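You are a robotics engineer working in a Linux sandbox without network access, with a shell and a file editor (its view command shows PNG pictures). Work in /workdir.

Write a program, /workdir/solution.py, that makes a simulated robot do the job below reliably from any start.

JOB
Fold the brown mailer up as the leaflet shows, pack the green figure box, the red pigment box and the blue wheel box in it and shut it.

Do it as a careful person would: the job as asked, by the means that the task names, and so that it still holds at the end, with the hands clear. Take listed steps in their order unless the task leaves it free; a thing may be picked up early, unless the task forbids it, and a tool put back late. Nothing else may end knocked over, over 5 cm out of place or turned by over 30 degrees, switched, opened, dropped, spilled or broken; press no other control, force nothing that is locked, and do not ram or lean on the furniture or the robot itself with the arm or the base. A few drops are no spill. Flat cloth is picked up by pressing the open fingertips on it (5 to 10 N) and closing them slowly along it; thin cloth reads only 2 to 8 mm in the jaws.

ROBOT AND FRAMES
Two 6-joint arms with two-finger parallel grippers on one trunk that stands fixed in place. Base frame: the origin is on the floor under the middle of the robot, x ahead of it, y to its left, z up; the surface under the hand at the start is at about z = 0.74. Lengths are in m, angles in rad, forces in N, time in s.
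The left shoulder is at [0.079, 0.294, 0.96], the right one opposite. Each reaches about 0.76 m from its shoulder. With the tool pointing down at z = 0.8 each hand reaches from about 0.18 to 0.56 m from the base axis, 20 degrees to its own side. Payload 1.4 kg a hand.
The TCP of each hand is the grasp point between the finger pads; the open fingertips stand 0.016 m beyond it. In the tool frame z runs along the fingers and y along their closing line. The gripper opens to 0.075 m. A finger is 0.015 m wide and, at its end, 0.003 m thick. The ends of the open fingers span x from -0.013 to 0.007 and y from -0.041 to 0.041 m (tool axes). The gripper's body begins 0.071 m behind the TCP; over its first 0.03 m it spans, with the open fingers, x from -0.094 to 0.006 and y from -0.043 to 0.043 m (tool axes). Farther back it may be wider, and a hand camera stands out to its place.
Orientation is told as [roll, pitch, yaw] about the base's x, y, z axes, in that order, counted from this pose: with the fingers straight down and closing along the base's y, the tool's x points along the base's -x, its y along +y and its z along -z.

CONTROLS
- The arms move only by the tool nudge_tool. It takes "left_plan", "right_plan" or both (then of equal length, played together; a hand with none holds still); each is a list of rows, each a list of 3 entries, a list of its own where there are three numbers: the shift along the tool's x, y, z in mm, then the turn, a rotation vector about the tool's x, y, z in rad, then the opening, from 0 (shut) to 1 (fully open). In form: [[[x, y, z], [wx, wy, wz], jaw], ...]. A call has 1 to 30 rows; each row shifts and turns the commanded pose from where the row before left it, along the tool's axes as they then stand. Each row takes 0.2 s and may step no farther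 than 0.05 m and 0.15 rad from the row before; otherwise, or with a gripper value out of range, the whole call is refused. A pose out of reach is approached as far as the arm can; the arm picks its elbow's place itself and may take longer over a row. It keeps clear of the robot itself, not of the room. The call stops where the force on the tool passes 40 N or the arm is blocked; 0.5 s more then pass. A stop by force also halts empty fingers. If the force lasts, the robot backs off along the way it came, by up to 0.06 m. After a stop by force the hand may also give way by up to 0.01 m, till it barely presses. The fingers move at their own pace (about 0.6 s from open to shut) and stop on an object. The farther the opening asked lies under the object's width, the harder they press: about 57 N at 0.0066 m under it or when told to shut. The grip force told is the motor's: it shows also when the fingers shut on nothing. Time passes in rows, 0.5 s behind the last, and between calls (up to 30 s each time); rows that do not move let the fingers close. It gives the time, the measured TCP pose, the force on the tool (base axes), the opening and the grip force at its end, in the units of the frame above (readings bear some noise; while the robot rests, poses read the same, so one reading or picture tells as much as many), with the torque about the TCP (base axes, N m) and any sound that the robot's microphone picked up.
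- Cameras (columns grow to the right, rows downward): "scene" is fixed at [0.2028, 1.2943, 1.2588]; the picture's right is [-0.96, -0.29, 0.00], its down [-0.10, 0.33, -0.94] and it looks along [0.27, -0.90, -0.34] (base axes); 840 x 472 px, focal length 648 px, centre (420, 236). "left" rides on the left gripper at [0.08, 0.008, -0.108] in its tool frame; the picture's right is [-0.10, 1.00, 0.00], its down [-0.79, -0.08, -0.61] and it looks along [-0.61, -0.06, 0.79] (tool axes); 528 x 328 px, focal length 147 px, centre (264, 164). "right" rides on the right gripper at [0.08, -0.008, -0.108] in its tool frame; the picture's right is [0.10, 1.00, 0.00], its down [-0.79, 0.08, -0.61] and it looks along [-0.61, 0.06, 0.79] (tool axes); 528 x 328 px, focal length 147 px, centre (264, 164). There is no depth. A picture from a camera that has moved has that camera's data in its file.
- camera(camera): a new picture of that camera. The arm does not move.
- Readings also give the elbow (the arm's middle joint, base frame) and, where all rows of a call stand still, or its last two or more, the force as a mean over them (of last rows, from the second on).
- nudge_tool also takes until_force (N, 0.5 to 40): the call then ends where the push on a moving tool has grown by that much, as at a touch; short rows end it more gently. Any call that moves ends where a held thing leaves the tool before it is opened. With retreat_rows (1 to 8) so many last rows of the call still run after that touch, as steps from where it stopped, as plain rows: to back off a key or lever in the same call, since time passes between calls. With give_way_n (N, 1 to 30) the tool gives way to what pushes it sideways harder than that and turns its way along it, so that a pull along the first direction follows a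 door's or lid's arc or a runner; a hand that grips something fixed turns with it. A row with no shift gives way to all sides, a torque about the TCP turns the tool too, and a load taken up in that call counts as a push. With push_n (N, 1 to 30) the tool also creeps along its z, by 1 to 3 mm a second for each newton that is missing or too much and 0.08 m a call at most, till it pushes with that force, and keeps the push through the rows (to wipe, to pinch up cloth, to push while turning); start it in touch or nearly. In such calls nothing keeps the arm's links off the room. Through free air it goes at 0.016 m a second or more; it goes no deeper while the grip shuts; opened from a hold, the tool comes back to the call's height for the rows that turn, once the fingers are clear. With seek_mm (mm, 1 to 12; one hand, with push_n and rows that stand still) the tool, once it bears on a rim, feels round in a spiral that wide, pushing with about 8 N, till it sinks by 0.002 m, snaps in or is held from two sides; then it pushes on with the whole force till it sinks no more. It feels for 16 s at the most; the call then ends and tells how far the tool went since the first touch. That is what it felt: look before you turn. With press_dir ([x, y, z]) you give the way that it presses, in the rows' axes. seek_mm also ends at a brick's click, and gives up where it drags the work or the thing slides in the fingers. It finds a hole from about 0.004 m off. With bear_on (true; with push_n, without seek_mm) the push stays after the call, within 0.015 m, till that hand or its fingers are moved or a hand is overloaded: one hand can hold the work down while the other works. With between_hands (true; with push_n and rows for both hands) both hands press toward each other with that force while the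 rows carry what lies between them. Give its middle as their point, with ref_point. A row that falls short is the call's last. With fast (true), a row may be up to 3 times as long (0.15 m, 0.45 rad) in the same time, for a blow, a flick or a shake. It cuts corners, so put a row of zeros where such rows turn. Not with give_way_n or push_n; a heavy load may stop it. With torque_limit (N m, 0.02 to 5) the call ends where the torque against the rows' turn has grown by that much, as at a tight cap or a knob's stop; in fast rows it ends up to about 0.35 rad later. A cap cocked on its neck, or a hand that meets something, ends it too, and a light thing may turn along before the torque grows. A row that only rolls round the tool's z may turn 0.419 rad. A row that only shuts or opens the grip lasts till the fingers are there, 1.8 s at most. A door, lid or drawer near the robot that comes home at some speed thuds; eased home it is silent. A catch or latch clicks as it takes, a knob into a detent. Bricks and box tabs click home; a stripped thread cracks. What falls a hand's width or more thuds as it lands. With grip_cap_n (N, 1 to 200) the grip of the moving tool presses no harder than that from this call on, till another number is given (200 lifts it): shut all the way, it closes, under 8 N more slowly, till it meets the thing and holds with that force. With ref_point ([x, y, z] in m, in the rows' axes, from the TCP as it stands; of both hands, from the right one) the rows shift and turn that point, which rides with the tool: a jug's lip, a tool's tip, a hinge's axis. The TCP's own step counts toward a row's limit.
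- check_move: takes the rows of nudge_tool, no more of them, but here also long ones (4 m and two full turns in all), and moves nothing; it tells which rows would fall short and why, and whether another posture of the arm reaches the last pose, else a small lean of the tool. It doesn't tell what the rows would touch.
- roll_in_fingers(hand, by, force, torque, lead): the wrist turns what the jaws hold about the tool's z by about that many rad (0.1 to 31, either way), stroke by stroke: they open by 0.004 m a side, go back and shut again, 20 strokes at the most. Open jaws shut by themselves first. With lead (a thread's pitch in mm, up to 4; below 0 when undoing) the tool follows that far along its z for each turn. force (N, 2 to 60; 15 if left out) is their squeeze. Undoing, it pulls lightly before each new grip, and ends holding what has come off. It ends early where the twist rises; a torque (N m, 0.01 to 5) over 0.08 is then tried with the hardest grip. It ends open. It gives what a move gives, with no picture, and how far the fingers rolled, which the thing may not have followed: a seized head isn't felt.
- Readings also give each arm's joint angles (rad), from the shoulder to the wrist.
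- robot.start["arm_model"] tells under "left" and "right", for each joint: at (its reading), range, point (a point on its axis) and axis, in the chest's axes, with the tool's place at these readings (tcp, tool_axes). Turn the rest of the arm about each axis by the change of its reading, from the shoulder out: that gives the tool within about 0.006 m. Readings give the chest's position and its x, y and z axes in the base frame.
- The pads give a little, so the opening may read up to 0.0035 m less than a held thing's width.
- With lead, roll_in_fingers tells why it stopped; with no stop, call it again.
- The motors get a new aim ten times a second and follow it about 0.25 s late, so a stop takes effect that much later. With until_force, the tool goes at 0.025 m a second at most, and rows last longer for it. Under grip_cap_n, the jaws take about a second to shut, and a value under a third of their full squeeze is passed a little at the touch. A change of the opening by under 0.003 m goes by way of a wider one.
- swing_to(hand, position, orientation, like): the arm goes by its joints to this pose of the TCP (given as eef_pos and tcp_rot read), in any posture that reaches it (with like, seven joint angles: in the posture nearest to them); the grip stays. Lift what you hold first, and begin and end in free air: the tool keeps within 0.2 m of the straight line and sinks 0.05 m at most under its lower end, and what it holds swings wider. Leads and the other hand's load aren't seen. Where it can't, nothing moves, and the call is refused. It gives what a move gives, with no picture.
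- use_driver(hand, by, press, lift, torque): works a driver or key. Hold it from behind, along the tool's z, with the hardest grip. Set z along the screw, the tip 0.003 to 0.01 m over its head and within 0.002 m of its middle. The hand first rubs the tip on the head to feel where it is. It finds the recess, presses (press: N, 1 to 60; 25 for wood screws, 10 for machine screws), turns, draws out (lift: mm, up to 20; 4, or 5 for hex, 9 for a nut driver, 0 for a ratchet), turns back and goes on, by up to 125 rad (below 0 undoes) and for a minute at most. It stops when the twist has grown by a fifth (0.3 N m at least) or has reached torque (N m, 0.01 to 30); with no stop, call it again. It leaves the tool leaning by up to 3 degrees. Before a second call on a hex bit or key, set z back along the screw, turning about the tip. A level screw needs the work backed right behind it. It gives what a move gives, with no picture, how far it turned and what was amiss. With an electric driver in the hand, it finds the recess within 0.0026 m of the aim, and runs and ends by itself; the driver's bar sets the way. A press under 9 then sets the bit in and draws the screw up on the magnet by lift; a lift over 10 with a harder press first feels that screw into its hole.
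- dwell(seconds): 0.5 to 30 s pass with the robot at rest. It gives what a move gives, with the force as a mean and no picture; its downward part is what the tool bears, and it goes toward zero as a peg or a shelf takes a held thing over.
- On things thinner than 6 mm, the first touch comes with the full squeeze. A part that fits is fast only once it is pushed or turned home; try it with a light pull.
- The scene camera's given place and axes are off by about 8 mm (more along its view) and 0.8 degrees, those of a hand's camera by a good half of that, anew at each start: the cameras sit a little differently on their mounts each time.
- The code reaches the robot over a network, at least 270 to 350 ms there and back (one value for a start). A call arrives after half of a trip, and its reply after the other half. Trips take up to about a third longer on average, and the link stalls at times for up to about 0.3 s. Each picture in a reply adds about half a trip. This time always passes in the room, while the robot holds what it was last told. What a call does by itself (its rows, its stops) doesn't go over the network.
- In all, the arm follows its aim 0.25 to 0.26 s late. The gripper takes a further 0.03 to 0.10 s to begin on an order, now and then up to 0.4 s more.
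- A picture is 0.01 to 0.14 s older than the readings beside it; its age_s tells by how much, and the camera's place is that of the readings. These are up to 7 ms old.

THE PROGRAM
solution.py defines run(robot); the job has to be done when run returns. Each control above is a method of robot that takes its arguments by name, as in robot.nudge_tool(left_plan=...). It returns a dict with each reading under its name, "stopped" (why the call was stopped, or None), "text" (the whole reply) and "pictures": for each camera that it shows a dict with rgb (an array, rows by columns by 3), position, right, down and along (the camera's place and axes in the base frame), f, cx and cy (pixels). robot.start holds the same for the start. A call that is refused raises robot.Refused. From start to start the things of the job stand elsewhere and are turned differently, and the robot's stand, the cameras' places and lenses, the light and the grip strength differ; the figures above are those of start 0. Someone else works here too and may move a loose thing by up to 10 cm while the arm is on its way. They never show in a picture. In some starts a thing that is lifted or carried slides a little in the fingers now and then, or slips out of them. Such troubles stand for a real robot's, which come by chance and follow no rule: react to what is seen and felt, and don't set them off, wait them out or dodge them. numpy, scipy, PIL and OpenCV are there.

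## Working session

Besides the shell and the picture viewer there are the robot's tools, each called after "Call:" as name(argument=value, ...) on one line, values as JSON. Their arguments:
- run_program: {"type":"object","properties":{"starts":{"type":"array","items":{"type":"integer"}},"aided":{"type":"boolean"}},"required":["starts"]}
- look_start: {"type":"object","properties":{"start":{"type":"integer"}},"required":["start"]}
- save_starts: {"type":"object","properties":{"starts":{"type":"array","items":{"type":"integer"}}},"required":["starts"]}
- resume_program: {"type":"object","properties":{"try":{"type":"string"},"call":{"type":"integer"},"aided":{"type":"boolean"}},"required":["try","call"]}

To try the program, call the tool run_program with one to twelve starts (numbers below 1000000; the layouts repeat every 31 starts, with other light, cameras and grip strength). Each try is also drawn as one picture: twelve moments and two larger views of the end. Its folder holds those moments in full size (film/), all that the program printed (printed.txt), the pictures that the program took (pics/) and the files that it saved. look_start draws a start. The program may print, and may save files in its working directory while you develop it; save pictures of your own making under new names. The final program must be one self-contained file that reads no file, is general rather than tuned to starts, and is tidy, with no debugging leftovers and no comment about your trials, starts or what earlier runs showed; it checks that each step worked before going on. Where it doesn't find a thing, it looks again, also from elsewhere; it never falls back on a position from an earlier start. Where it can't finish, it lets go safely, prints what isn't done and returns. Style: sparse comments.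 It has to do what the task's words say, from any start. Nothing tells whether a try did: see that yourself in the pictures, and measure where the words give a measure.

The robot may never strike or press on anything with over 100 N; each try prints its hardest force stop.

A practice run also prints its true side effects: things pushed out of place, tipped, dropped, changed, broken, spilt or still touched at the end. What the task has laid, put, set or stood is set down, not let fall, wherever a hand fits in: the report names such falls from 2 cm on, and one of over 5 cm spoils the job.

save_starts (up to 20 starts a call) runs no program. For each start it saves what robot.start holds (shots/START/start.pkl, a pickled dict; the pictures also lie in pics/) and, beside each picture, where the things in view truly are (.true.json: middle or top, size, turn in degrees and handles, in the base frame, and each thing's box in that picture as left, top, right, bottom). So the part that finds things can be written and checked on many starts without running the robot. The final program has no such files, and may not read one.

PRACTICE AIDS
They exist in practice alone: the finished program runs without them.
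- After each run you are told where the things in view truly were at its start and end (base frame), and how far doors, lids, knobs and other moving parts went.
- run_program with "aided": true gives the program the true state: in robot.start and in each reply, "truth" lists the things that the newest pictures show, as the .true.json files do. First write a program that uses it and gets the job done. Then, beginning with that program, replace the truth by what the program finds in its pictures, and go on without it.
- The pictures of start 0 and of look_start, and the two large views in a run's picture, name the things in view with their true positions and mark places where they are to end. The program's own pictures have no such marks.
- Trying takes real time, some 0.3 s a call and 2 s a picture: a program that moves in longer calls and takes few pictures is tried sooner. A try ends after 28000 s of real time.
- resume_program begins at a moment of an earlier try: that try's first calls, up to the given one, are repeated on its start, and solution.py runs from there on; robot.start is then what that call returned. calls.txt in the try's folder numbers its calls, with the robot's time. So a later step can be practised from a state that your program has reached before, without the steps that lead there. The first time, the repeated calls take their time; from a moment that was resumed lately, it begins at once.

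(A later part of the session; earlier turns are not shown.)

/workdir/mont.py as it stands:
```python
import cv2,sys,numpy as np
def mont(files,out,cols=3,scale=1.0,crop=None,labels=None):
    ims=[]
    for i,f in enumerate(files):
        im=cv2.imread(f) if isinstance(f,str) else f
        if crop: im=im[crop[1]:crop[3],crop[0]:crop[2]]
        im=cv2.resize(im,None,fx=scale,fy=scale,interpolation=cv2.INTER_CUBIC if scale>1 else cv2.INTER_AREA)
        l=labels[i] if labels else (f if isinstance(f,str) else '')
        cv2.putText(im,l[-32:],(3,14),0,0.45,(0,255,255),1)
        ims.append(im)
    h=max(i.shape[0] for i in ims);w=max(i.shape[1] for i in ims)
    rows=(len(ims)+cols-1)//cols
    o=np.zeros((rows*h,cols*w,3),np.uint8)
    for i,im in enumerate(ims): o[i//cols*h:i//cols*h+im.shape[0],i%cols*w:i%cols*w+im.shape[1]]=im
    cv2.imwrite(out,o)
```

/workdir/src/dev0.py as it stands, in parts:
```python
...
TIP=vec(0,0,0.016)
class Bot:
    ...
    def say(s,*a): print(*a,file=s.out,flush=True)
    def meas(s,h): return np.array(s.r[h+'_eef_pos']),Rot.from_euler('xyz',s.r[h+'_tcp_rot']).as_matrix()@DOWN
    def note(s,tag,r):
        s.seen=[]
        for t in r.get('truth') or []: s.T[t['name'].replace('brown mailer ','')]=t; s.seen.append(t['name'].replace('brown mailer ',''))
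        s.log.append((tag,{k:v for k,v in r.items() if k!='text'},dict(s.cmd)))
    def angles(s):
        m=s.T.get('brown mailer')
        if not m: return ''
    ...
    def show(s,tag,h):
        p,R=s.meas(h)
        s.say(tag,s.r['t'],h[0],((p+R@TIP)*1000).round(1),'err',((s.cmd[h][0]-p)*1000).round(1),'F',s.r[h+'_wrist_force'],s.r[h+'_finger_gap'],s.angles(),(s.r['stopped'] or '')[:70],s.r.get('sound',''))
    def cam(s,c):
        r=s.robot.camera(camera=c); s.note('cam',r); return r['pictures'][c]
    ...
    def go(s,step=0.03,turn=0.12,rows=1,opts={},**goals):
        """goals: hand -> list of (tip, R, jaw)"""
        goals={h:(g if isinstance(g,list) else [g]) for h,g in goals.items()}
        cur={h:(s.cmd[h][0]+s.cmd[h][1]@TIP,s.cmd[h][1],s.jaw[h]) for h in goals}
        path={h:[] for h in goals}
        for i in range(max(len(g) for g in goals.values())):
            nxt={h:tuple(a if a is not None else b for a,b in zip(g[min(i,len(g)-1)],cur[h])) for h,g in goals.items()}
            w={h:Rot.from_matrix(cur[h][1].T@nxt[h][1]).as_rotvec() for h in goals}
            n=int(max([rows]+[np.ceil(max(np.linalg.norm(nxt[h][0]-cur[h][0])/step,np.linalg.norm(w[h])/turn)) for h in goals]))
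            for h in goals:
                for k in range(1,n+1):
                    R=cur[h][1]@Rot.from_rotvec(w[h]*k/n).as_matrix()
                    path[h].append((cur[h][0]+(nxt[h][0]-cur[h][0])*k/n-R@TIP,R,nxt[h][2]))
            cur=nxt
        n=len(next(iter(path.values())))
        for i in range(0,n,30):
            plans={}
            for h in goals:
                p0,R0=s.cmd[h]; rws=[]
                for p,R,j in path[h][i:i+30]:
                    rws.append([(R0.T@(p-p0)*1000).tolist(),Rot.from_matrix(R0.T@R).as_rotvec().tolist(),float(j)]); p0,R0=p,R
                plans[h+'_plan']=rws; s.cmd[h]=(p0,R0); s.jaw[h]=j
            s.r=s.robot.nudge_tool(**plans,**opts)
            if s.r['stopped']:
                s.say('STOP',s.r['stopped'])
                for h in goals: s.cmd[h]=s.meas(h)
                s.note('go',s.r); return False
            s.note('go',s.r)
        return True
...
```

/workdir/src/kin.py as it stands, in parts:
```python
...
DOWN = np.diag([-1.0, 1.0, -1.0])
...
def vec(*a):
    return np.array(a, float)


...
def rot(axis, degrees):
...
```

Call:
run_program(starts=[13], aided=true)

```text
start 13: the program ran to its end; ended at 23 s after 14 calls; force stops 0; side effects: none; picture: runs/004_start13/film.png
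truly, at the start (base frame, m): brown mailer middle [0.357, 0.067, 0.741], turned -85.0 degrees; green figure box middle [0.551, -0.179, 0.748], turned 102.0 degrees; brown mailer inside top [0.361, 0.068, 0.743], turned -85.0 degrees; red pigment box middle [0.419, -0.333, 0.748], turned -78.0 degrees; blue wheel box middle [0.527, -0.309, 0.748], turned 80.0 degrees; brown mailer front wall middle [0.259, 0.059, 0.741], turned to 0.0 degrees (shut 90.0, open 0.0); brown mailer right front ear middle [0.27, -0.068, 0.741], turned to -0.0 degrees (shut 90.0, open 0.0); brown mailer left front ear middle [0.25, 0.187, 0.741], turned to -0.0 degrees (shut 90.0, open 0.0); brown mailer right inner wall middle [0.374, -0.151, 0.741], turned to 0.0 degrees (shut 90.0, open 0.0); brown mailer right outer wall middle [0.368, -0.072, 0.741], turned to 0.0 degrees (shut 90.0, open 0.0); brown mailer left outer wall middle [0.345, 0.207, 0.741], turned to 0.0 degrees (shut 90.0, open 0.0); brown mailer back wall middle [0.454, 0.075, 0.741], turned to -0.0 degrees (shut 90.0, open 0.0); brown mailer right wall top middle [0.371, -0.112, 0.741], turned to 0.0 degrees (shut 90.0, open 0.0); brown mailer left wall top middle [0.342, 0.247, 0.741], turned to 0.0 degrees (shut 90.0, open 0.0); brown mailer right back ear middle [0.463, -0.052, 0.741], turned to 0.0 degrees (shut 90.0, open 0.0); brown mailer left back ear middle [0.443, 0.202, 0.741], turned to 0.0 degrees (shut 90.0, open 0.0)
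truly, at the end (base frame, m): brown mailer middle [0.357, 0.067, 0.741], turned -85.0 degrees; green figure box middle [0.551, -0.179, 0.748], turned 102.0 degrees; brown mailer inside top [0.361, 0.068, 0.743], turned -85.0 degrees; red pigment box middle [0.419, -0.333, 0.748], turned -78.0 degrees; blue wheel box middle [0.527, -0.309, 0.748], turned 80.0 degrees; brown mailer right inner wall middle [0.374, -0.151, 0.741], turned to 0.0 degrees (shut 90.0, open 0.0); brown mailer right wall top middle [0.371, -0.112, 0.741], turned to 0.0 degrees (shut 90.0, open 0.0); brown mailer left inner wall middle [0.339, 0.286, 0.741], turned to 0.0 degrees (shut 90.0, open 0.0); brown mailer right outer wall middle [0.368, -0.072, 0.741], turned to 0.0 degrees (shut 90.0, open 0.0); brown mailer right front ear middle [0.27, -0.068, 0.741], turned to -0.0 degrees (shut 90.0, open 0.0); brown mailer left wall top middle [0.342, 0.247, 0.741], turned to 0.0 degrees (shut 90.0, open 0.0); brown mailer right back ear middle [0.463, -0.052, 0.741], turned to 0.0 degrees (shut 90.0, open 0.0); brown mailer left outer wall middle [0.345, 0.207, 0.741], turned to 0.0 degrees (shut 90.0, open 0.0); blue t-shirt middle [0.609, 0.651, 0.779], its own corners (two of the hem, then the upper outer ends) [[0.528, 0.656, 0.746], [0.604, 0.674, 0.745], [0.625, 0.553, 0.745], [0.548, 0.724, 0.747]], the middle of its top edge [0.701, 0.598, 0.746], 17% lying open; brown mailer left front ear middle [0.25, 0.187, 0.741], turned to -0.0 degrees (shut 90.0, open 0.0); brown mailer left back ear middle [0.443, 0.202, 0.741], turned to 0.0 degrees (shut 90.0, open 0.0)
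truly, parts that move: brown mailer front wall turns from 90 (shut) to 0 (open) degrees: 0 at the start, 0 to 0 on the way, 0 at the end; brown mailer right front ear turns from 90 (shut) to 0 (open) degrees: -0 at the start, -0 to -0 on the way, -0 at the end; brown mailer left front ear turns from 90 (shut) to 0 (open) degrees: -0 at the start, -0 to -0 on the way, -0 at the end; brown mailer right inner wall turns from 90 (shut) to 0 (open) degrees: 0 at the start, 0 to 0 on the way, 0 at the end; brown mailer right outer wall turns from 90 (shut) to 0 (open) degrees: 0 at the start, 0 to 0 on the way, 0 at the end; brown mailer left outer wall turns from 90 (shut) to 0 (open) degrees: 0 at the start, 0 to 0 on the way, 0 at the end; brown mailer back wall turns from 90 (shut) to 0 (open) degrees: -0 at the start, -0 to -0 on the way, -0 at the end; brown mailer right wall top turns from 90 (shut) to 0 (open) degrees: 0 at the start, 0 to 0 on the way, 0 at the end
```

```bash
cd /workdir; ls runs/004_start13 runs/004_start13/pics; cat runs/004_start13/log.txt; python3 -c "
from mont import *;import glob
mont(sorted(glob.glob('runs/004_start13/pics/*scene.png'))[1:],'v/a.png',3,1,(130,0,710,400))"
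```

```text
runs/004_start13:
calls.txt
film
film.png
log.pkl
log.txt
pics
printed.txt
solution.py

runs/004_start13/pics:
000_left.json
000_left.png
000_right.json
000_right.png
000_scene.json
000_scene.png
002_scene.json
002_scene.png
004_scene.json
004_scene.png
005_left.json
005_left.png
007_scene.json
007_scene.png
008_left.json
008_left.png
010_scene.json
010_scene.png
012_scene.json
012_scene.png
014_scene.json
014_scene.png
[0.28917 0.52359 0.92161] [0.1629 0.7842 1.05  ] [ 0.4209 -0.8687 -0.2613]
(array([-0.61600048,  0.31941554,  1.70976358,  1.06802799,  1.83149846,
       -0.17063538]), np.float64(0.4679720070880322))
p 3.9 l [288.7 520.5 921.9] err [ 0.5  3.  -0.3] F [-2.2, -0.4, 0.4] 0.0 [0.357, 0.067, 0.741] -85.0 t0   
(array([-0.50172816,  0.16169671,  1.95508146,  1.01113881,  1.83481939,
       -1.62315568]), np.float64(0.4358443162405228))
p 8.1 l [288.9 524.6 920.7] err [ 0.1 -1.2  0.9] F [1.0, 0.1, 0.9] 0.0 [0.357, 0.067, 0.741] -85.0 t0   
(array([-0.50172816,  0.16169671,  1.95508146,  1.01113881,  1.83481939,
       -1.62315568]), np.float64(0.4358443162405228))
p 11.3 l [288.5 524.2 920.3] err [ 0.6 -0.8  1.3] F [1.2, 0.3, 0.1] 0.075 [0.357, 0.067, 0.741] -85.0 t0   
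(array([-0.61600048,  0.31941554,  1.70976358,  1.06802799,  1.83149846,
       -0.17063538]), np.float64(0.4679720070880322))
p 15.9 l [288.8 523.2 922.7] err [ 0.4  0.5 -1. ] F [-1.2, -0.8, 0.9] 0.075 [0.357, 0.067, 0.741] -85.0 t0   
(array([-0.77015947,  0.17828115,  1.84223497,  1.03638836,  1.82153475,
        1.24114205]), np.float64(0.499611637622867))
p 20.1 l [289.3 523.3 920.6] err [-0.3  0.3  1.1] F [0.3, -0.5, 0.1] 0.075 [0.357, 0.067, 0.741] -85.0 t0   
(array([-0.77015947,  0.17828115,  1.84223497,  1.03638836,  1.82153475,
        1.24114205]), np.float64(0.499611637622867))
p 22.6 l [289.1 523.5 920.6] err [-0.   0.   1.1] F [0.0, -0.5, -0.2] 0.0 [0.357, 0.067, 0.741] -85.0 t0   
```

View /workdir/v/a.png

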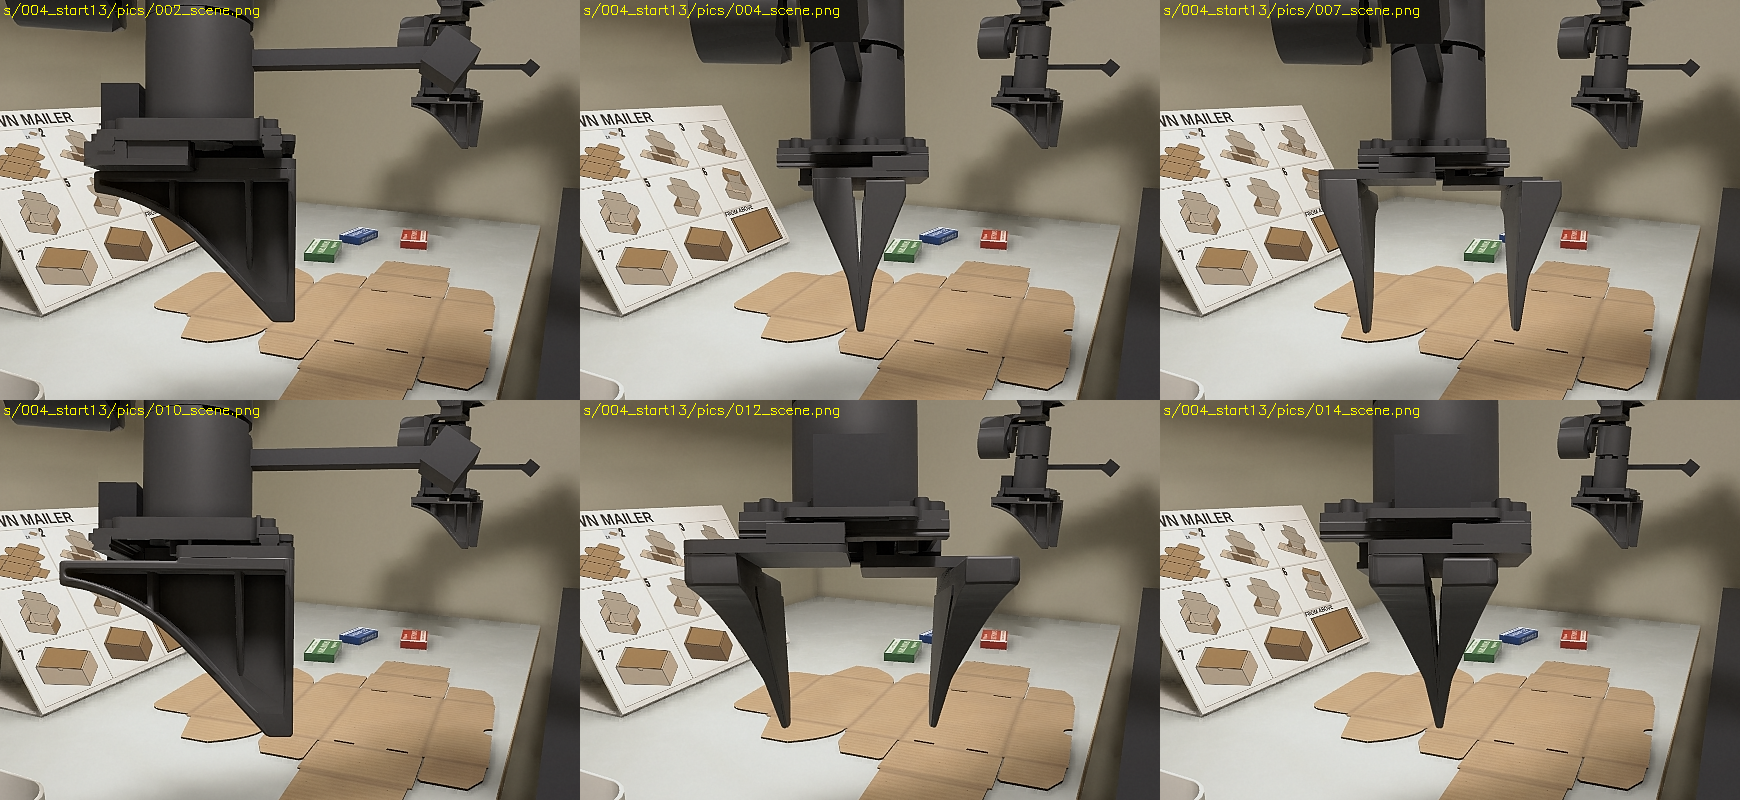

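```bash
cd /workdir; cat >> src/dev0.py <<'E'
def frame(b):
    m=b.T['brown mailer']; a=m['yaw']; c=vec(m['centre'][0],m['centre'][1],0.74); Rm=rot('z',a)
    return (lambda u,v,z: c+Rm@vec(u,v,z)/1000),Rm
def touch(b,h,f=5,d=0.04):
    p,R=b.cmd[h]; t=p+R@TIP
    b.go(**{h:(t-vec(0,0,d),None,None)},step=0.003,opts=dict(until_force=f)); b.show('touch',h)
    p2,R2=b.meas(h); z=(p2+R2@TIP)[2]
    b.cmd[h]=(vec(p[0],p[1],p2[2]),R)
    return (z-0.74)*1000
E
cat > exp/e2.py <<'E'
def main(b):
    W,Rm=frame(b)
    RR=Rm@rot('z',90)@DOWN
    RL=Rm@rot('y',-35)@rot('z',90)@DOWN
    b.go(right=(W(40,0,25),RR,0),left=(W(-272,0,25),RL,0))
    zr=touch(b,'right'); b.go(right=(W(40,0,zr-8),None,None)); b.show('press','right')
    zl=touch(b,'left'); b.cam('left'); b.cam('scene')
    b.go(left=(W(-272,0,zl-3),None,None)); b.show('press','left')
    for u in (-262,-256,-252,-248,-244):
        b.go(left=(W(u,0,zl-2),None,None),step=.004); b.show('slide','left')
    b.cam('left')
    for a in (4,8,14,20):
        b.go(left=(W(-183-62*np.cos(np.radians(a)),0,zl+62*np.sin(np.radians(a))),None,None),step=.004); b.show('lift','left')
    b.cam('left');b.cam('scene')
    for u,z in ((-230,22),(-210,22),(-180,25),(-150,30),(-120,40),(-105,45)):
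        b.go(left=(W(u,0,zl+z),None,None),step=.008); b.show('in','left')
    b.cam('scene')
    b.go(left=(W(-230,0,zl+20),None,None),step=.015); b.show('out','left')
    b.cam('scene')
    b.go(left=(None,None,None),rows=20); b.show('wait','left')
E
cat src/kin.py src/dev0.py exp/e2.py > solution.py
```

```text
(no output)
```

Call:
run_program(starts=[13], aided=true)

```text
start 13: the program ran to its end; ended at 44 s after 29 calls; force stops 0; side effects: mailer is still touched; picture: runs/005_start13/film.png
truly, at the start (base frame, m): brown mailer middle [0.357, 0.067, 0.741], turned -85.0 degrees; green figure box middle [0.551, -0.179, 0.748], turned 102.0 degrees; brown mailer inside top [0.361, 0.068, 0.743], turned -85.0 degrees; red pigment box middle [0.419, -0.333, 0.748], turned -78.0 degrees; blue wheel box middle [0.527, -0.309, 0.748], turned 80.0 degrees; brown mailer front wall middle [0.259, 0.059, 0.741], turned to 0.0 degrees (shut 90.0, open 0.0); brown mailer right front ear middle [0.27, -0.068, 0.741], turned to -0.0 degrees (shut 90.0, open 0.0); brown mailer left front ear middle [0.25, 0.187, 0.741], turned to -0.0 degrees (shut 90.0, open 0.0); brown mailer right inner wall middle [0.374, -0.151, 0.741], turned to 0.0 degrees (shut 90.0, open 0.0); brown mailer right outer wall middle [0.368, -0.072, 0.741], turned to 0.0 degrees (shut 90.0, open 0.0); brown mailer left outer wall middle [0.345, 0.207, 0.741], turned to 0.0 degrees (shut 90.0, open 0.0); brown mailer back wall middle [0.454, 0.075, 0.741], turned to -0.0 degrees (shut 90.0, open 0.0); brown mailer right wall top middle [0.371, -0.112, 0.741], turned to 0.0 degrees (shut 90.0, open 0.0); brown mailer left wall top middle [0.342, 0.247, 0.741],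 turned to 0.0 degrees (shut 90.0, open 0.0); brown mailer right back ear middle [0.463, -0.052, 0.741], turned to 0.0 degrees (shut 90.0, open 0.0); brown mailer left back ear middle [0.443, 0.202, 0.741], turned to 0.0 degrees (shut 90.0, open 0.0)
truly, at the end (base frame, m): brown mailer middle [0.357, 0.065, 0.741], turned -85.0 degrees; green figure box middle [0.551, -0.179, 0.748], turned 102.0 degrees; brown mailer inside top [0.361, 0.065, 0.743], turned -85.0 degrees; red pigment box middle [0.419, -0.333, 0.748], turned -78.0 degrees; blue wheel box middle [0.527, -0.309, 0.748], turned 80.0 degrees; brown mailer left inner wall middle [0.338, 0.283, 0.742], turned to -0.0 degrees (shut 90.0, open 0.0); brown mailer left wall top middle [0.341, 0.244, 0.742], turned to -0.0 degrees (shut 90.0, open 0.0); brown mailer right outer wall middle [0.369, -0.074, 0.741], turned to 0.0 degrees (shut 90.0, open 0.0); brown mailer left outer wall middle [0.345, 0.204, 0.742], turned to 0.0 degrees (shut 90.0, open 0.0); brown mailer back wall middle [0.454, 0.073, 0.741], turned to -0.0 degrees (shut 90.0, open 0.0); brown mailer front wall middle [0.259, 0.057, 0.742], turned to 0.0 degrees (shut 90.0, open 0.0); brown mailer right back ear middle [0.464, -0.054, 0.742], turned to 0.0 degrees (shut 90.0, open 0.0); brown mailer right front ear middle [0.271, -0.07, 0.742], turned to -0.0 degrees (shut 90.0, open 0.0); brown mailer right wall top middle [0.372, -0.114, 0.741], turned to -0.0 degrees (shut 90.0, open 0.0); brown mailer left back ear middle [0.442, 0.2, 0.742], turned to 0.0 degrees (shut 90.0, open 0.0); brown mailer left front ear middle [0.249, 0.184, 0.742], turned to -0.0 degrees (shut 90.0, open 0.0)
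truly, parts that move: brown mailer front wall turns from 90 (shut) to 0 (open) degrees: 0 at the start, 0 to 0 on the way, 0 at the end; brown mailer right front ear turns from 90 (shut) to 0 (open) degrees: -0 at the start, -0 to -0 on the way, -0 at the end; brown mailer left front ear turns from 90 (shut) to 0 (open) degrees: -0 at the start, -0 to -0 on the way, -0 at the end; brown mailer right inner wall turns from 90 (shut) to 0 (open) degrees: 0 at the start, 0 to 0 on the way, -0 at the end; brown mailer right outer wall turns from 90 (shut) to 0 (open) degrees: 0 at the start, 0 to 0 on the way, 0 at the end; brown mailer left outer wall turns from 90 (shut) to 0 (open) degrees: 0 at the start, 0 to 0 on the way, 0 at the end; brown mailer back wall turns from 90 (shut) to 0 (open) degrees: -0 at the start, -0 to -0 on the way, -0 at the end; brown mailer right wall top turns from 90 (shut) to 0 (open) degrees: 0 at the start, 0 to 0 on the way, -0 at the end
```

```bash
cd /workdir; cat > last.py <<'E'
import sys,glob,os
from mont import *
import argparse
ap=argparse.ArgumentParser();ap.add_argument('-r',default='');ap.add_argument('-c',default='scene');ap.add_argument('-s',type=float,default=1);ap.add_argument('-n',type=int,default=3);ap.add_argument('-crop',default='');ap.add_argument('-i',default='1:');ap.add_argument('-q',action='store_true');ap.add_argument('-o',default='a')
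a=ap.parse_args()
d=sorted(glob.glob(f'runs/{a.r}*'),key=lambda p:int(p.split('/')[1].split('_')[0]))[-1];print(d)
if not a.q and os.path.exists(d+'/log.txt'): print(open(d+'/log.txt').read())
fs=sorted(glob.glob(f'{d}/film/*.png')) if a.c=='film' else sorted(glob.glob(f'{d}/pics/*{a.c}.png'),key=lambda p:int(os.path.basename(p).split('_')[0]))
fs=eval(f'fs[{a.i}]') if ':' in a.i else [fs[int(i)] for i in a.i.split(',')]
mont(fs,f'v/{a.o}.png',a.n,a.s,eval(a.crop) if a.crop else None,labels=[os.path.basename(f) for f in fs])
E
python3 last.py -c '' -i 3: -s .7
```

```text
runs/005_start13
STOP stopped in row 14 (right hand): the force on the tool changed by as much as was asked; the commanded pose now lies on the row's line, as far along as the tool got
touch 7.0 r [363.2  27.9 745.1] err [0. 0. 0.] F [0.7, 1.5, -1.4] 0.0 [0.357, 0.067, 0.741] -85.0 t0  stopped in row 14 (right hand): the force on the tool changed by as mu 
press 8.1 r [362.8  28.2 743.9] err [-2.3 -0.9 -6.8] F [1.6, 1.2, 6.0] 0.0 [0.357, 0.067, 0.741] -85.0 t0   
STOP stopped in row 14 (left hand): the force on the tool changed by as much as was asked; the commanded pose now lies on the row's line, as far along as the tool got
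touch 11.7 l [335.1 339.3 742.1] err [0. 0. 0.] F [-0.5, -0.1, 0.4] 0.0 [0.357, 0.067, 0.741] -85.0 t0  stopped in row 14 (left hand): the force on the tool changed by as muc 
press 13.8 l [336.  339.9 740.4] err [-2.5 -1.8 -1.4] F [-0.3, 0.6, 1.4] 0.0 [0.357, 0.067, 0.741] -85.0 t0   
slide 15.3 l [336.7 338.3 740.4] err [ -2.2 -10.   -0.5] F [-0.4, 4.1, 4.8] 0.0 [0.357, 0.067, 0.741] -85.0 t0   
slide 16.5 l [338.  335.4 740.6] err [ -3.  -12.8  -0.8] F [0.6, 6.0, 4.8] 0.0 [0.357, 0.067, 0.741] -85.0 t0   
slide 17.8 l [338.5 334.4 740.2] err [ -3.2 -15.8  -0.5] F [-0.3, 6.7, 5.3] 0.0 [0.357, 0.067, 0.741] -85.0 t0   
slide 18.9 l [340.8 326.9 740.5] err [ -5.1 -12.2  -0.8] F [-0.9, 5.6, 4.5] 0.0 [0.357, 0.067, 0.741] -85.0 t0   
slide 20.0 l [341.5 326.1 740.3] err [ -5.4 -15.4  -0.6] F [-0.4, 6.3, 6.0] 0.0 [0.357, 0.067, 0.741] -85.0 t0   
lift 21.7 l [339.4 321.1 740.9] err [-3.5 -9.6  5.1] F [0.8, 1.4, 0.9] 0.0 [0.357, 0.067, 0.741] -85.0 t0   
lift 23.0 l [338.5 319.7 742.4] err [-2.6 -8.7  8. ] F [1.4, 1.8, 1.2] 0.0 [0.357, 0.066, 0.741] -85.0 t0   
lift 24.2 l [336.1 313.2 749.8] err [-0.3 -3.6  7.1] F [0.9, 0.0, -1.3] 0.0 [0.357, 0.065, 0.741] -85.0 t0   
lift 25.5 l [336.6 311.4 755.4] err [-0.6 -3.7  7.7] F [-0.6, 1.0, -0.2] 0.0 [0.357, 0.065, 0.741] -85.0 t0   
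in 27.7 l [335.7 298.6 757.8] err [ 1.2 -2.2  6.1] F [1.0, 0.5, -0.9] 0.0 [0.357, 0.065, 0.741] -85.0 t0   
in 29.2 l [338.3 279.  758.6] err [ 0.4 -2.6  5.3] F [1.2, 0.2, -1.0] 0.0 [0.357, 0.065, 0.741] -85.0 t0   
in 30.8 l [340.7 249.5 760.3] err [ 0.6 -2.9  6.6] F [0.5, 1.0, 0.0] 0.0 [0.357, 0.065, 0.741] -85.0 t0   
in 32.5 l [344.3 219.8 764.9] err [-0.4 -3.   7. ] F [1.1, 0.4, -0.6] 0.0 [0.357, 0.065, 0.741] -85.0 t0   
in 34.2 l [347.6 189.5 774.7] err [-1.1 -2.7  7.2] F [0.2, 0.2, -0.3] 0.0 [0.357, 0.065, 0.741] -85.0 t0   
in 35.4 l [348.1 172.8 780. ] err [-0.3 -1.1  7. ] F [-0.3, 0.2, -0.3] 0.0 [0.357, 0.065, 0.741] -85.0 t0   
out 38.6 l [337.8 295.7 761. ] err [-0.6  0.7  1. ] F [0.0, -0.5, 0.0] 0.0 [0.357, 0.065, 0.741] -85.0 t0   
wait 44.0 l [338.  295.9 761. ] err [-0.8  0.5  1. ] F [0.1, -0.6, -0.5] 0.0 [0.357, 0.065, 0.741] -85.0 t0   
```

View /workdir/v/a.png

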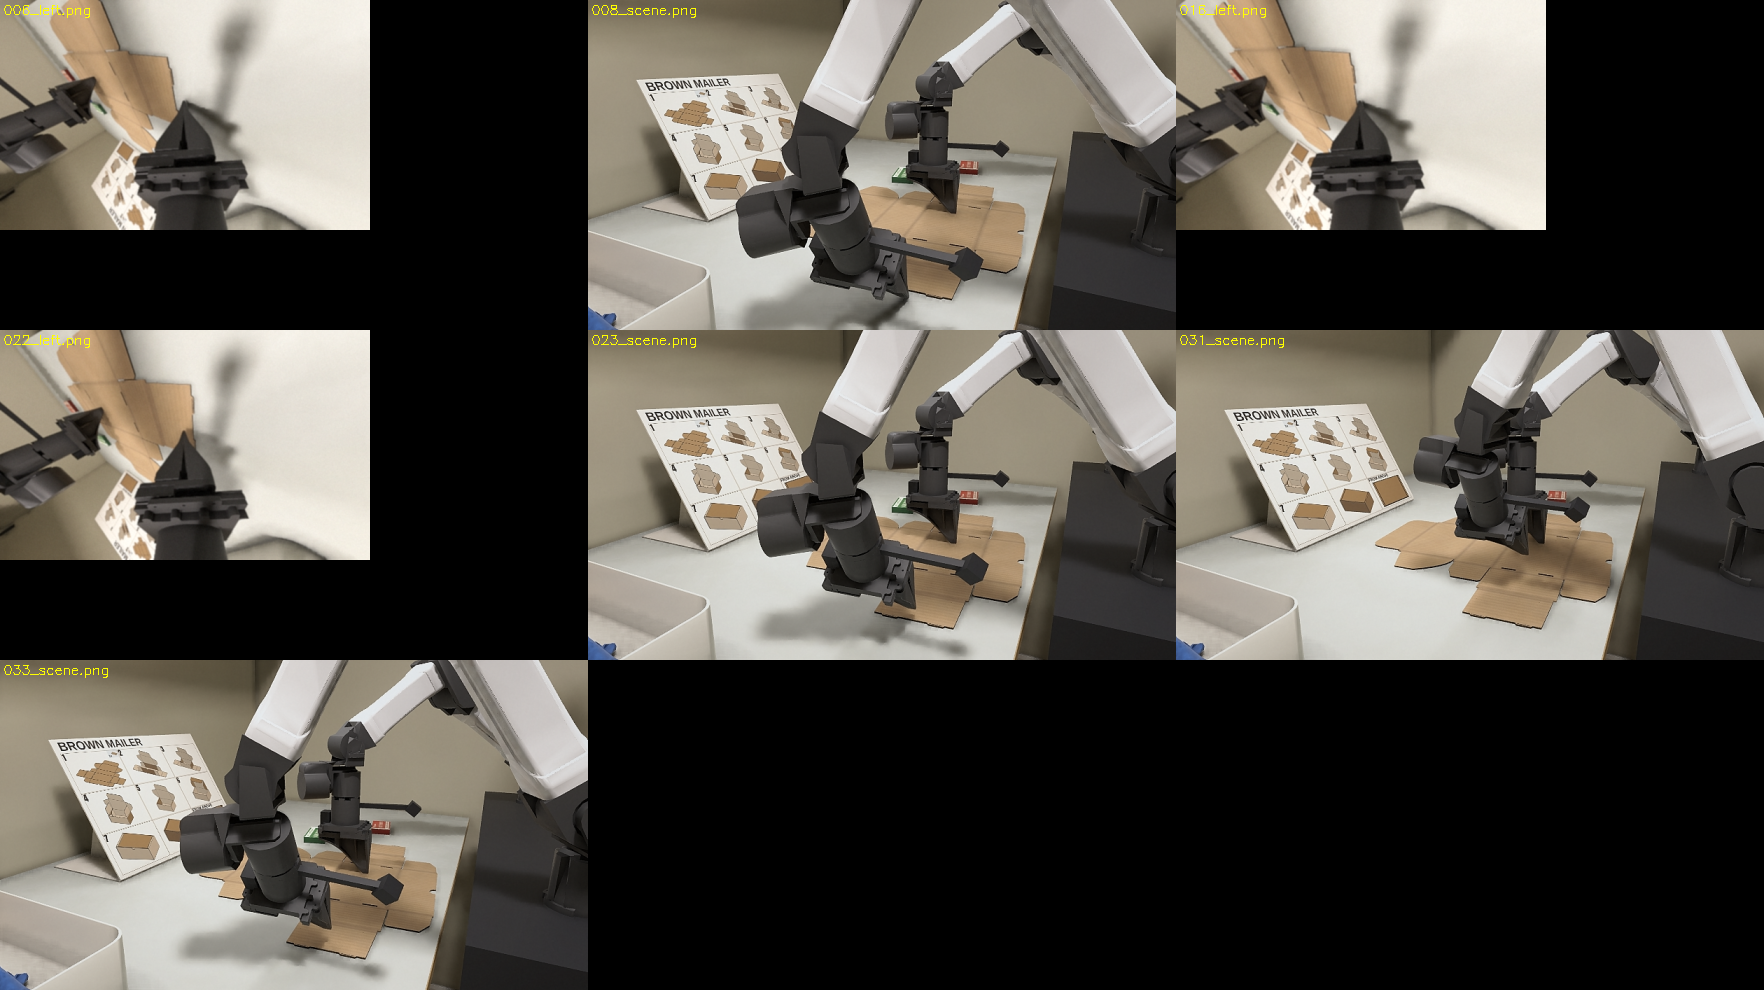

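```bash
cd /workdir; cat > exp/e3.py <<'E'
def main(b):
    W,Rm=frame(b)
    RR=Rm@rot('z',90)@DOWN
    b.go(right=(W(40,0,25),RR,0))
    zr=touch(b,'right'); b.go(right=(W(40,0,zr-20),None,None)); b.show('press','right')
    first=True
    for tilt,yaw,jaw,fy in ((12,90,0,0),(35,90,0,0),(60,90,0,0),(55,90,0.5,1),(0,0,0,0),(5,90,1,1)):
        b.say('---',tilt,yaw,jaw)
        W,Rm=frame(b)
        RL=Rm@rot('y',-tilt)@rot('z',yaw)@DOWN
        if yaw==0: RL=Rm@rot('y',3)@rot('z',160)@DOWN
        o=-RL[:,1]*fy*jaw*0.0375
        b.go(left=(W(-266,0,20)+o,RL,jaw))
        zl=touch(b,'left',3)
        if first: b.cam('left'); first=False
        b.go(left=(W(-232,0,zl-2)+o,None,None),step=.004); b.show('slide','left')
        b.go(left=(W(-232,0,zl+10)+o,None,None),step=.003); b.show('lift','left')
        b.go(left=(W(-232,0,zl+25)+o,None,None),step=.003); b.show('lift','left')
        b.cam('left')
        b.go(left=(W(-275,0,zl+25)+o,None,None),step=.02); b.show('off','left')
E
sed -i "s/s.say('STOP',s.r\['stopped'\])/'as was asked' in s.r['stopped'] or s.say('STOP',s.r['stopped'])/; s/(s.r\['stopped'\] or '')\[:70\],//" src/dev0.py
cat src/kin.py src/dev0.py exp/e3.py > solution.py
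```

```text
(no output)
```

Call:
run_program(starts=[13], aided=true)

```text
start 13: the program ran to its end; ended at 91 s after 46 calls; force stops 0; side effects: none; picture: runs/006_start13/film.png
truly, at the start (base frame, m): brown mailer middle [0.357, 0.067, 0.741], turned -85.0 degrees; green figure box middle [0.551, -0.179, 0.748], turned 102.0 degrees; brown mailer inside top [0.361, 0.068, 0.743], turned -85.0 degrees; red pigment box middle [0.419, -0.333, 0.748], turned -78.0 degrees; blue wheel box middle [0.527, -0.309, 0.748], turned 80.0 degrees; brown mailer front wall middle [0.259, 0.059, 0.741], turned to 0.0 degrees (shut 90.0, open 0.0); brown mailer right front ear middle [0.27, -0.068, 0.741], turned to -0.0 degrees (shut 90.0, open 0.0); brown mailer left front ear middle [0.25, 0.187, 0.741], turned to -0.0 degrees (shut 90.0, open 0.0); brown mailer right inner wall middle [0.374, -0.151, 0.741], turned to 0.0 degrees (shut 90.0, open 0.0); brown mailer right outer wall middle [0.368, -0.072, 0.741], turned to 0.0 degrees (shut 90.0, open 0.0); brown mailer left outer wall middle [0.345, 0.207, 0.741], turned to 0.0 degrees (shut 90.0, open 0.0); brown mailer back wall middle [0.454, 0.075, 0.741], turned to -0.0 degrees (shut 90.0, open 0.0); brown mailer right wall top middle [0.371, -0.112, 0.741], turned to 0.0 degrees (shut 90.0, open 0.0); brown mailer left wall top middle [0.342, 0.247, 0.741], turned to 0.0 degrees (shut 90.0, open 0.0); brown mailer right back ear middle [0.463, -0.052, 0.741], turned to 0.0 degrees (shut 90.0, open 0.0); brown mailer left back ear middle [0.443, 0.202, 0.741], turned to 0.0 degrees (shut 90.0, open 0.0)
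truly, at the end (base frame, m): brown mailer middle [0.379, -0.035, 0.742], turned -77.0 degrees; green figure box middle [0.565, -0.202, 0.748], turned 110.0 degrees; brown mailer inside top [0.383, -0.034, 0.743], turned -77.0 degrees; red pigment box middle [0.42, -0.336, 0.748], turned -77.0 degrees; blue wheel box middle [0.527, -0.309, 0.748], turned 80.0 degrees; brown mailer left inner wall middle [0.331, 0.178, 0.742], turned to -0.0 degrees (shut 90.0, open 0.0); brown mailer front wall middle [0.284, -0.057, 0.742], turned to 0.0 degrees (shut 90.0, open 0.0); brown mailer left wall top middle [0.34, 0.14, 0.742], turned to 0.0 degrees (shut 90.0, open 0.0); brown mailer right front ear middle [0.313, -0.181, 0.742], turned to 0.0 degrees (shut 90.0, open 0.0); brown mailer right outer wall middle [0.41, -0.172, 0.742], turned to 0.1 degrees (shut 90.0, open 0.0); brown mailer left outer wall middle [0.349, 0.101, 0.742], turned to 0.0 degrees (shut 90.0, open 0.0); brown mailer back wall middle [0.475, -0.014, 0.742], turned to -0.0 degrees (shut 90.0, open 0.0); brown mailer left back ear middle [0.446, 0.111, 0.742], turned to 0.0 degrees (shut 90.0, open 0.0); brown mailer right wall top middle [0.419, -0.211, 0.742], turned to 0.0 degrees (shut 90.0, open 0.0); brown mailer left front ear middle [0.257, 0.068, 0.742], turned to 0.0 degrees (shut 90.0, open 0.0); brown mailer right back ear middle [0.502, -0.138, 0.742], turned to 0.6 degrees (shut 90.0, open 0.0)
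truly, parts that move: brown mailer front wall turns from 90 (shut) to 0 (open) degrees: 0 at the start, 0 to 0 on the way, 0 at the end; brown mailer right front ear turns from 90 (shut) to 0 (open) degrees: -0 at the start, -0 to -0 on the way, 0 at the end; brown mailer left front ear turns from 90 (shut) to 0 (open) degrees: -0 at the start, -0 to -0 on the way, 0 at the end; brown mailer right inner wall turns from 90 (shut) to 0 (open) degrees: 0 at the start, 0 to 0 on the way, 0 at the end; brown mailer right outer wall turns from 90 (shut) to 0 (open) degrees: 0 at the start, 0 to 0.1 on the way, 0.1 at the end; brown mailer left outer wall turns from 90 (shut) to 0 (open) degrees: 0 at the start, 0 to 0 on the way, 0 at the end; brown mailer back wall turns from 90 (shut) to 0 (open) degrees: -0 at the start, -0 to -0 on the way, -0 at the end; brown mailer right wall top turns from 90 (shut) to 0 (open) degrees: 0 at the start, 0 to 0 on the way, 0 at the end
```

```bash
cd /workdir; python3 last.py -c left -i 2: -s 3 -crop 170,70,330,200
```

```text
runs/006_start13
touch 6.3 r [351.  -65.9 780.4] err [  9.7  93.3 -55.4] F [0.2, -0.6, 1.2] 0.0 [0.357, 0.067, 0.741] -85.0 t0  
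press 7.4 r [350.6 -66.1 759.4] err [10.1 93.5  1. ] F [-0.1, 0.0, 0.4] 0.0 [0.357, 0.067, 0.741] -85.0 t0  
--- 12 90 0
touch 13.7 l [336.1 333.7 739.7] err [0. 0. 0.] F [0.0, 0.3, 2.1] 0.0 [0.357, 0.067, 0.741] -85.0 t0  
slide 16.9 l [337.8 324.3 739.3] err [ -1.1 -24.9  -1.8] F [-0.3, 7.9, 8.0] 0.0 [0.357, 0.067, 0.741] -85.0 t0  
lift 18.7 l [336.3 301.6 745.6] err [ 0.4 -3.4  4.1] F [-0.2, 0.5, 0.4] 0.0 [0.36, 0.049, 0.742] -84.0 t0  
lift 20.8 l [333.1 300.9 757.7] err [ 3.5 -2.7  7. ] F [0.0, 0.1, -0.4] 0.0 [0.36, 0.049, 0.742] -84.0 t0  
off 22.7 l [332.5 341.5 763.3] err [ 0.4 -0.4  1.4] F [0.5, -0.3, 0.1] 0.0 [0.36, 0.049, 0.742] -84.0 t0  
--- 35 90 0
touch 27.2 l [332.4 314.4 740.5] err [0. 0. 0.] F [0.3, 0.2, 1.3] 0.0 [0.36, 0.049, 0.742] -84.0 t0  
slide 29.8 l [341.2 293.4 740.2] err [ -5.2 -13.2  -2. ] F [0.4, 5.0, 4.7] 0.0 [0.362, 0.04, 0.742] -83.0 t0  
lift 31.7 l [334.8 283.3 746.2] err [ 0.9 -3.3  4.2] F [-0.2, 1.5, -0.5] 0.0 [0.363, 0.03, 0.741] -82.0 t0  
lift 33.7 l [332.9 281.8 760.5] err [ 2.7 -1.9  4.9] F [-0.9, -1.1, 0.3] 0.0 [0.363, 0.03, 0.741] -82.0 t0  
off 35.7 l [332.2 319.2 766.6] err [-0.8  3.3 -1.1] F [-0.4, -1.0, 0.8] 0.0 [0.363, 0.03, 0.741] -82.0 t0  
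--- 60 90 0
touch 40.1 l [324.7 292.2 741.4] err [0. 0. 0.] F [-0.6, 0.5, 0.3] 0.0 [0.363, 0.03, 0.741] -82.0 t0  
slide 42.8 l [329.6 259.9 743.4] err [ 1.1 -0.3 -3.7] F [-0.2, 1.3, 1.3] 0.0 [0.369, 0.01, 0.742] -81.0 t0  
lift 44.7 l [331.3 259.  749.7] err [-0.5  0.7  1.9] F [0.2, 1.1, -0.1] 0.0 [0.369, 0.009, 0.741] -81.0 t0  
lift 46.8 l [331.3 259.  764. ] err [-0.6  0.7  2.5] F [0.4, -0.3, -0.4] 0.0 [0.369, 0.009, 0.741] -81.0 t0  
off 48.7 l [326.4 300.6 768. ] err [-1.6  1.7 -1.5] F [0.2, -0.7, 0.1] 0.0 [0.369, 0.009, 0.741] -81.0 t0  
--- 55 90 0.5
touch 52.8 l [330.2 260.8 757.6] err [0. 0. 0.] F [-1.8, -0.2, -0.2] 0.0379 [0.369, 0.009, 0.741] -81.0 t0  
slide 55.6 l [333.  228.1 767.4] err [ 1.3 -0.5  3.4] F [-0.1, 0.9, -0.4] 0.0379 [0.369, 0.008, 0.741] -81.0 t0  
lift 57.5 l [334.  228.8 777.7] err [ 0.3 -1.1  5.1] F [0.0, -0.3, -0.3] 0.0379 [0.369, 0.008, 0.741] -81.0 t0  
lift 59.5 l [333.4 228.5 792.6] err [ 0.9 -0.9  5.2] F [-0.4, -0.4, -0.2] 0.0379 [0.369, 0.008, 0.741] -81.0 t0  
off 61.5 l [328.9 267.6 799.9] err [-1.1  2.3 -1.9] F [1.0, -0.9, 0.8] 0.0379 [0.369, 0.008, 0.741] -81.0 t0  
--- 0 0 0
touch 67.9 l [330.5 270.3 739.6] err [0. 0. 0.] F [0.5, -1.0, 0.1] 0.0 [0.369, 0.008, 0.741] -81.0 t0  
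slide 70.5 l [332.6 240.2 739.8] err [ 0.1 -3.  -2.2] F [-0.1, 0.6, 2.2] 0.0 [0.377, -0.016, 0.742] -79.0 t0  
lift 72.4 l [329.2 238.5 745.3] err [ 3.2 -1.3  4.3] F [-0.1, 1.0, 0.4] 0.0 [0.377, -0.017, 0.742] -79.0 t0  
lift 74.5 l [330.  238.9 760.1] err [ 2.4 -1.7  4.5] F [0.0, -0.9, -0.9] 0.0 [0.377, -0.017, 0.742] -79.0 t0  
off 76.5 l [326.2 278.8 761.3] err [-0.5  0.9  3.3] F [0.6, 0.1, 0.0] 0.0 [0.377, -0.017, 0.742] -79.0 t0  
--- 5 90 1
touch 82.3 l [338.  207.9 743.3] err [0. 0. 0.] F [1.2, -0.7, 1.6] 0.075 [0.377, -0.017, 0.742] -79.0 t0  
slide 85.0 l [342.6 176.5 745.1] err [-2.6 -2.4 -0.5] F [-1.0, 0.1, 0.2] 0.075 [0.379, -0.035, 0.742] -77.0 t0  
lift 86.9 l [341.4 176.8 750.8] err [-1.6 -2.6  5.7] F [0.2, -0.8, -0.2] 0.075 [0.379, -0.035, 0.742] -77.0 t0  
lift 88.9 l [341.7 176.5 765.8] err [-1.8 -2.3  5.7] F [0.6, 0.4, -1.1] 0.075 [0.379, -0.035, 0.742] -77.0 t0  
off 91.0 l [334.8 216.5 768.1] err [-3.1  0.   3.4] F [1.0, 0.5, -0.8] 0.075 [0.379, -0.035, 0.742] -77.0 t0  
```

View /workdir/v/a.png

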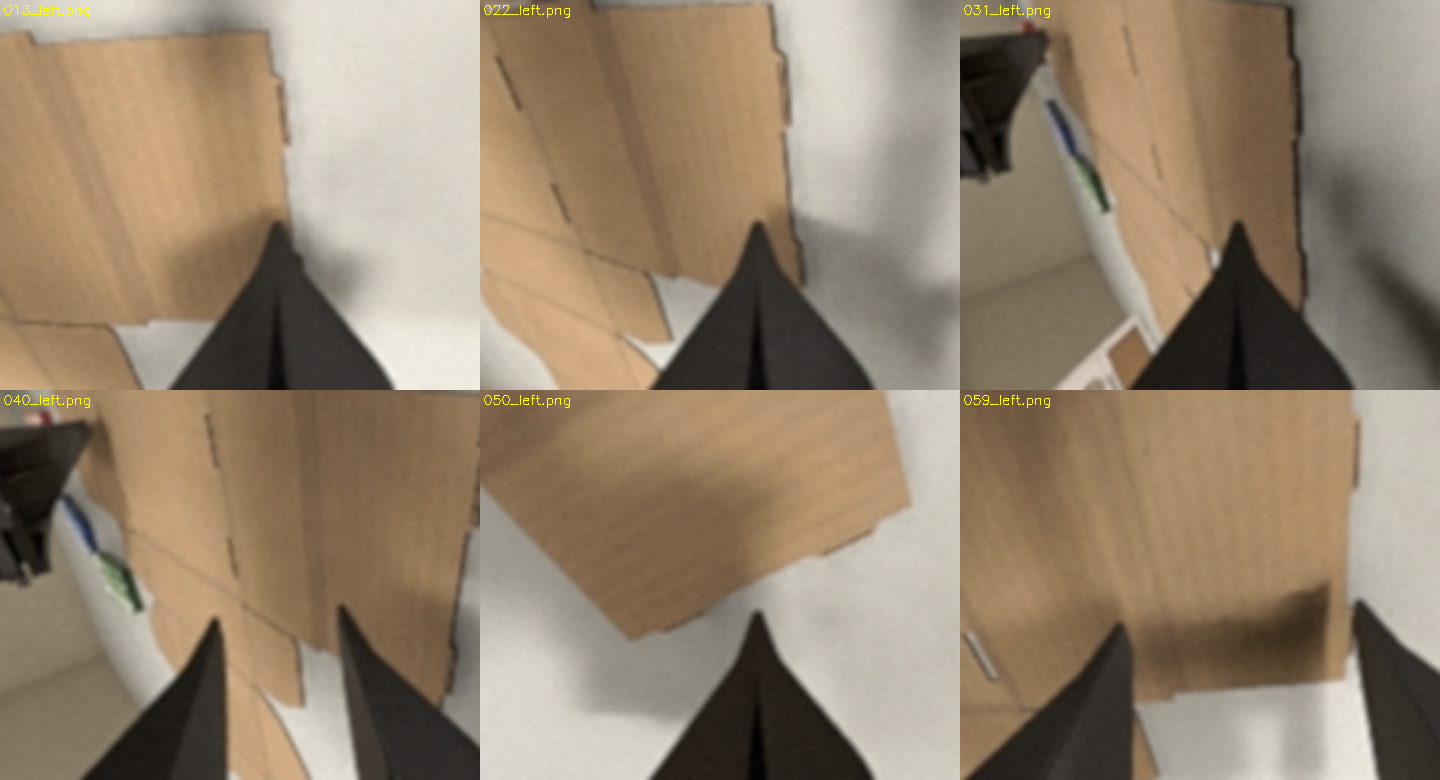

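```bash
cd /workdir; python3 - <<'E'
s=open('src/dev0.py').read()
s=s.replace("        s.seen=[]\n","        s.seen=[]\n        for l in r['text'].split('\\n'):\n            if tag!='cam' and not l.startswith(('t:','left_','right_','chest','left joints','right joints')) and 'as was asked' not in l: s.say('TXT',l[:250])\n")
s=s.replace("'as was asked' in s.r['stopped'] or s.say('STOP',s.r['stopped'])","pass")
open('src/dev0.py','w').write(s)
s=open('exp/e3.py').read()
s=s.replace("b.go(right=(W(40,0,25),RR,0))","b.go(left=(W(-266,0,120),RR,0));b.go(right=(W(40,0,25),RR,0))").replace("(55,90,0.5,1)","(55,90,0.5,1),(35,90,0.5,1)")
open('exp/e3.py','w').write(s)
E
cat src/kin.py src/dev0.py exp/e3.py > solution.py
```

```text
(no output)
```

Call:
run_program(starts=[13], aided=true)

```text
start 13: the program ran to its end; ended at 106 s after 54 calls; force stops 0; side effects: mailer is still touched; picture: runs/007_start13/film.png
truly, at the start (base frame, m): brown mailer middle [0.357, 0.067, 0.741], turned -85.0 degrees; green figure box middle [0.551, -0.179, 0.748], turned 102.0 degrees; brown mailer inside top [0.361, 0.068, 0.743], turned -85.0 degrees; red pigment box middle [0.419, -0.333, 0.748], turned -78.0 degrees; blue wheel box middle [0.527, -0.309, 0.748], turned 80.0 degrees; brown mailer front wall middle [0.259, 0.059, 0.741], turned to 0.0 degrees (shut 90.0, open 0.0); brown mailer right front ear middle [0.27, -0.068, 0.741], turned to -0.0 degrees (shut 90.0, open 0.0); brown mailer left front ear middle [0.25, 0.187, 0.741], turned to -0.0 degrees (shut 90.0, open 0.0); brown mailer right inner wall middle [0.374, -0.151, 0.741], turned to 0.0 degrees (shut 90.0, open 0.0); brown mailer right outer wall middle [0.368, -0.072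, 0.741], turned to 0.0 degrees (shut 90.0, open 0.0); brown mailer left outer wall middle [0.345, 0.207, 0.741], turned to 0.0 degrees (shut 90.0, open 0.0); brown mailer back wall middle [0.454, 0.075, 0.741], turned to -0.0 degrees (shut 90.0, open 0.0); brown mailer right wall top middle [0.371, -0.112, 0.741], turned to 0.0 degrees (shut 90.0, open 0.0); brown mailer left wall top middle [0.342, 0.247, 0.741], turned to 0.0 degrees (shut 90.0, open 0.0); brown mailer right back ear middle [0.463, -0.052, 0.741], turned to 0.0 degrees (shut 90.0, open 0.0); brown mailer left back ear middle [0.443, 0.202, 0.741], turned to 0.0 degrees (shut 90.0, open 0.0)
truly, at the end (base frame, m): brown mailer middle [0.384, -0.055, 0.742], turned -78.0 degrees; green figure box middle [0.565, -0.215, 0.748], turned 90.0 degrees; brown mailer inside top [0.388, -0.054, 0.743], turned -78.0 degrees; red pigment box middle [0.428, -0.355, 0.748], turned -78.0 degrees; blue wheel box middle [0.527, -0.309, 0.748], turned 80.0 degrees; brown mailer left inner wall middle [0.338, 0.159, 0.744], turned to 0.7 degrees (shut 90.0, open 0.0); brown mailer left outer wall middle [0.355, 0.082, 0.742], turned to 0.5 degrees (shut 90.0, open 0.0); brown mailer left wall top middle [0.347, 0.121, 0.742], turned to 0.8 degrees (shut 90.0, open 0.0); brown mailer left front ear middle [0.263, 0.049, 0.742], turned to 0.1 degrees (shut 90.0, open 0.0); brown mailer left back ear middle [0.452, 0.09, 0.742], turned to 0.0 degrees (shut 90.0, open 0.0); brown mailer front wall middle [0.289, -0.076, 0.742], turned to 0.0 degrees (shut 90.0, open 0.0); brown mailer back wall middle [0.48, -0.035, 0.742], turned to -0.0 degrees (shut 90.0, open 0.0); brown mailer left lid wing middle [0.549, 0.102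, 0.742], turned to 0.0 degrees (shut 90.0, open 0.0); brown mailer lid middle [0.575, -0.014, 0.741], turned to 0.0 degrees (shut 90.0, open 0.0); brown mailer right outer wall middle [0.414, -0.192, 0.742], turned to 0.1 degrees (shut 90.0, open 0.0); brown mailer right front ear middle [0.317, -0.2, 0.742], turned to 0.0 degrees (shut 90.0, open 0.0)
truly, parts that move: brown mailer front wall turns from 90 (shut) to 0 (open) degrees: 0 at the start, 0 to 0.1 on the way, 0 at the end; brown mailer right front ear turns from 90 (shut) to 0 (open) degrees: -0 at the start, -0 to -0 on the way, 0 at the end; brown mailer left front ear turns from 90 (shut) to 0 (open) degrees: -0 at the start, -0 to 0.1 on the way, 0.1 at the end; brown mailer right inner wall turns from 90 (shut) to 0 (open) degrees: 0 at the start, 0 to 0 on the way, -0 at the end; brown mailer right outer wall turns from 90 (shut) to 0 (open) degrees: 0 at the start, 0 to 0.1 on the way, 0.1 at the end; brown mailer left outer wall turns from 90 (shut) to 0 (open) degrees: 0 at the start, 0 to 2 on the way, 0.5 at the end; brown mailer back wall turns from 90 (shut) to 0 (open) degrees: -0 at the start, -0 to -0 on the way, -0 at the end; brown mailer right wall top turns from 90 (shut) to 0 (open) degrees: 0 at the start, 0 to 0 on the way, 0 at the end
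```

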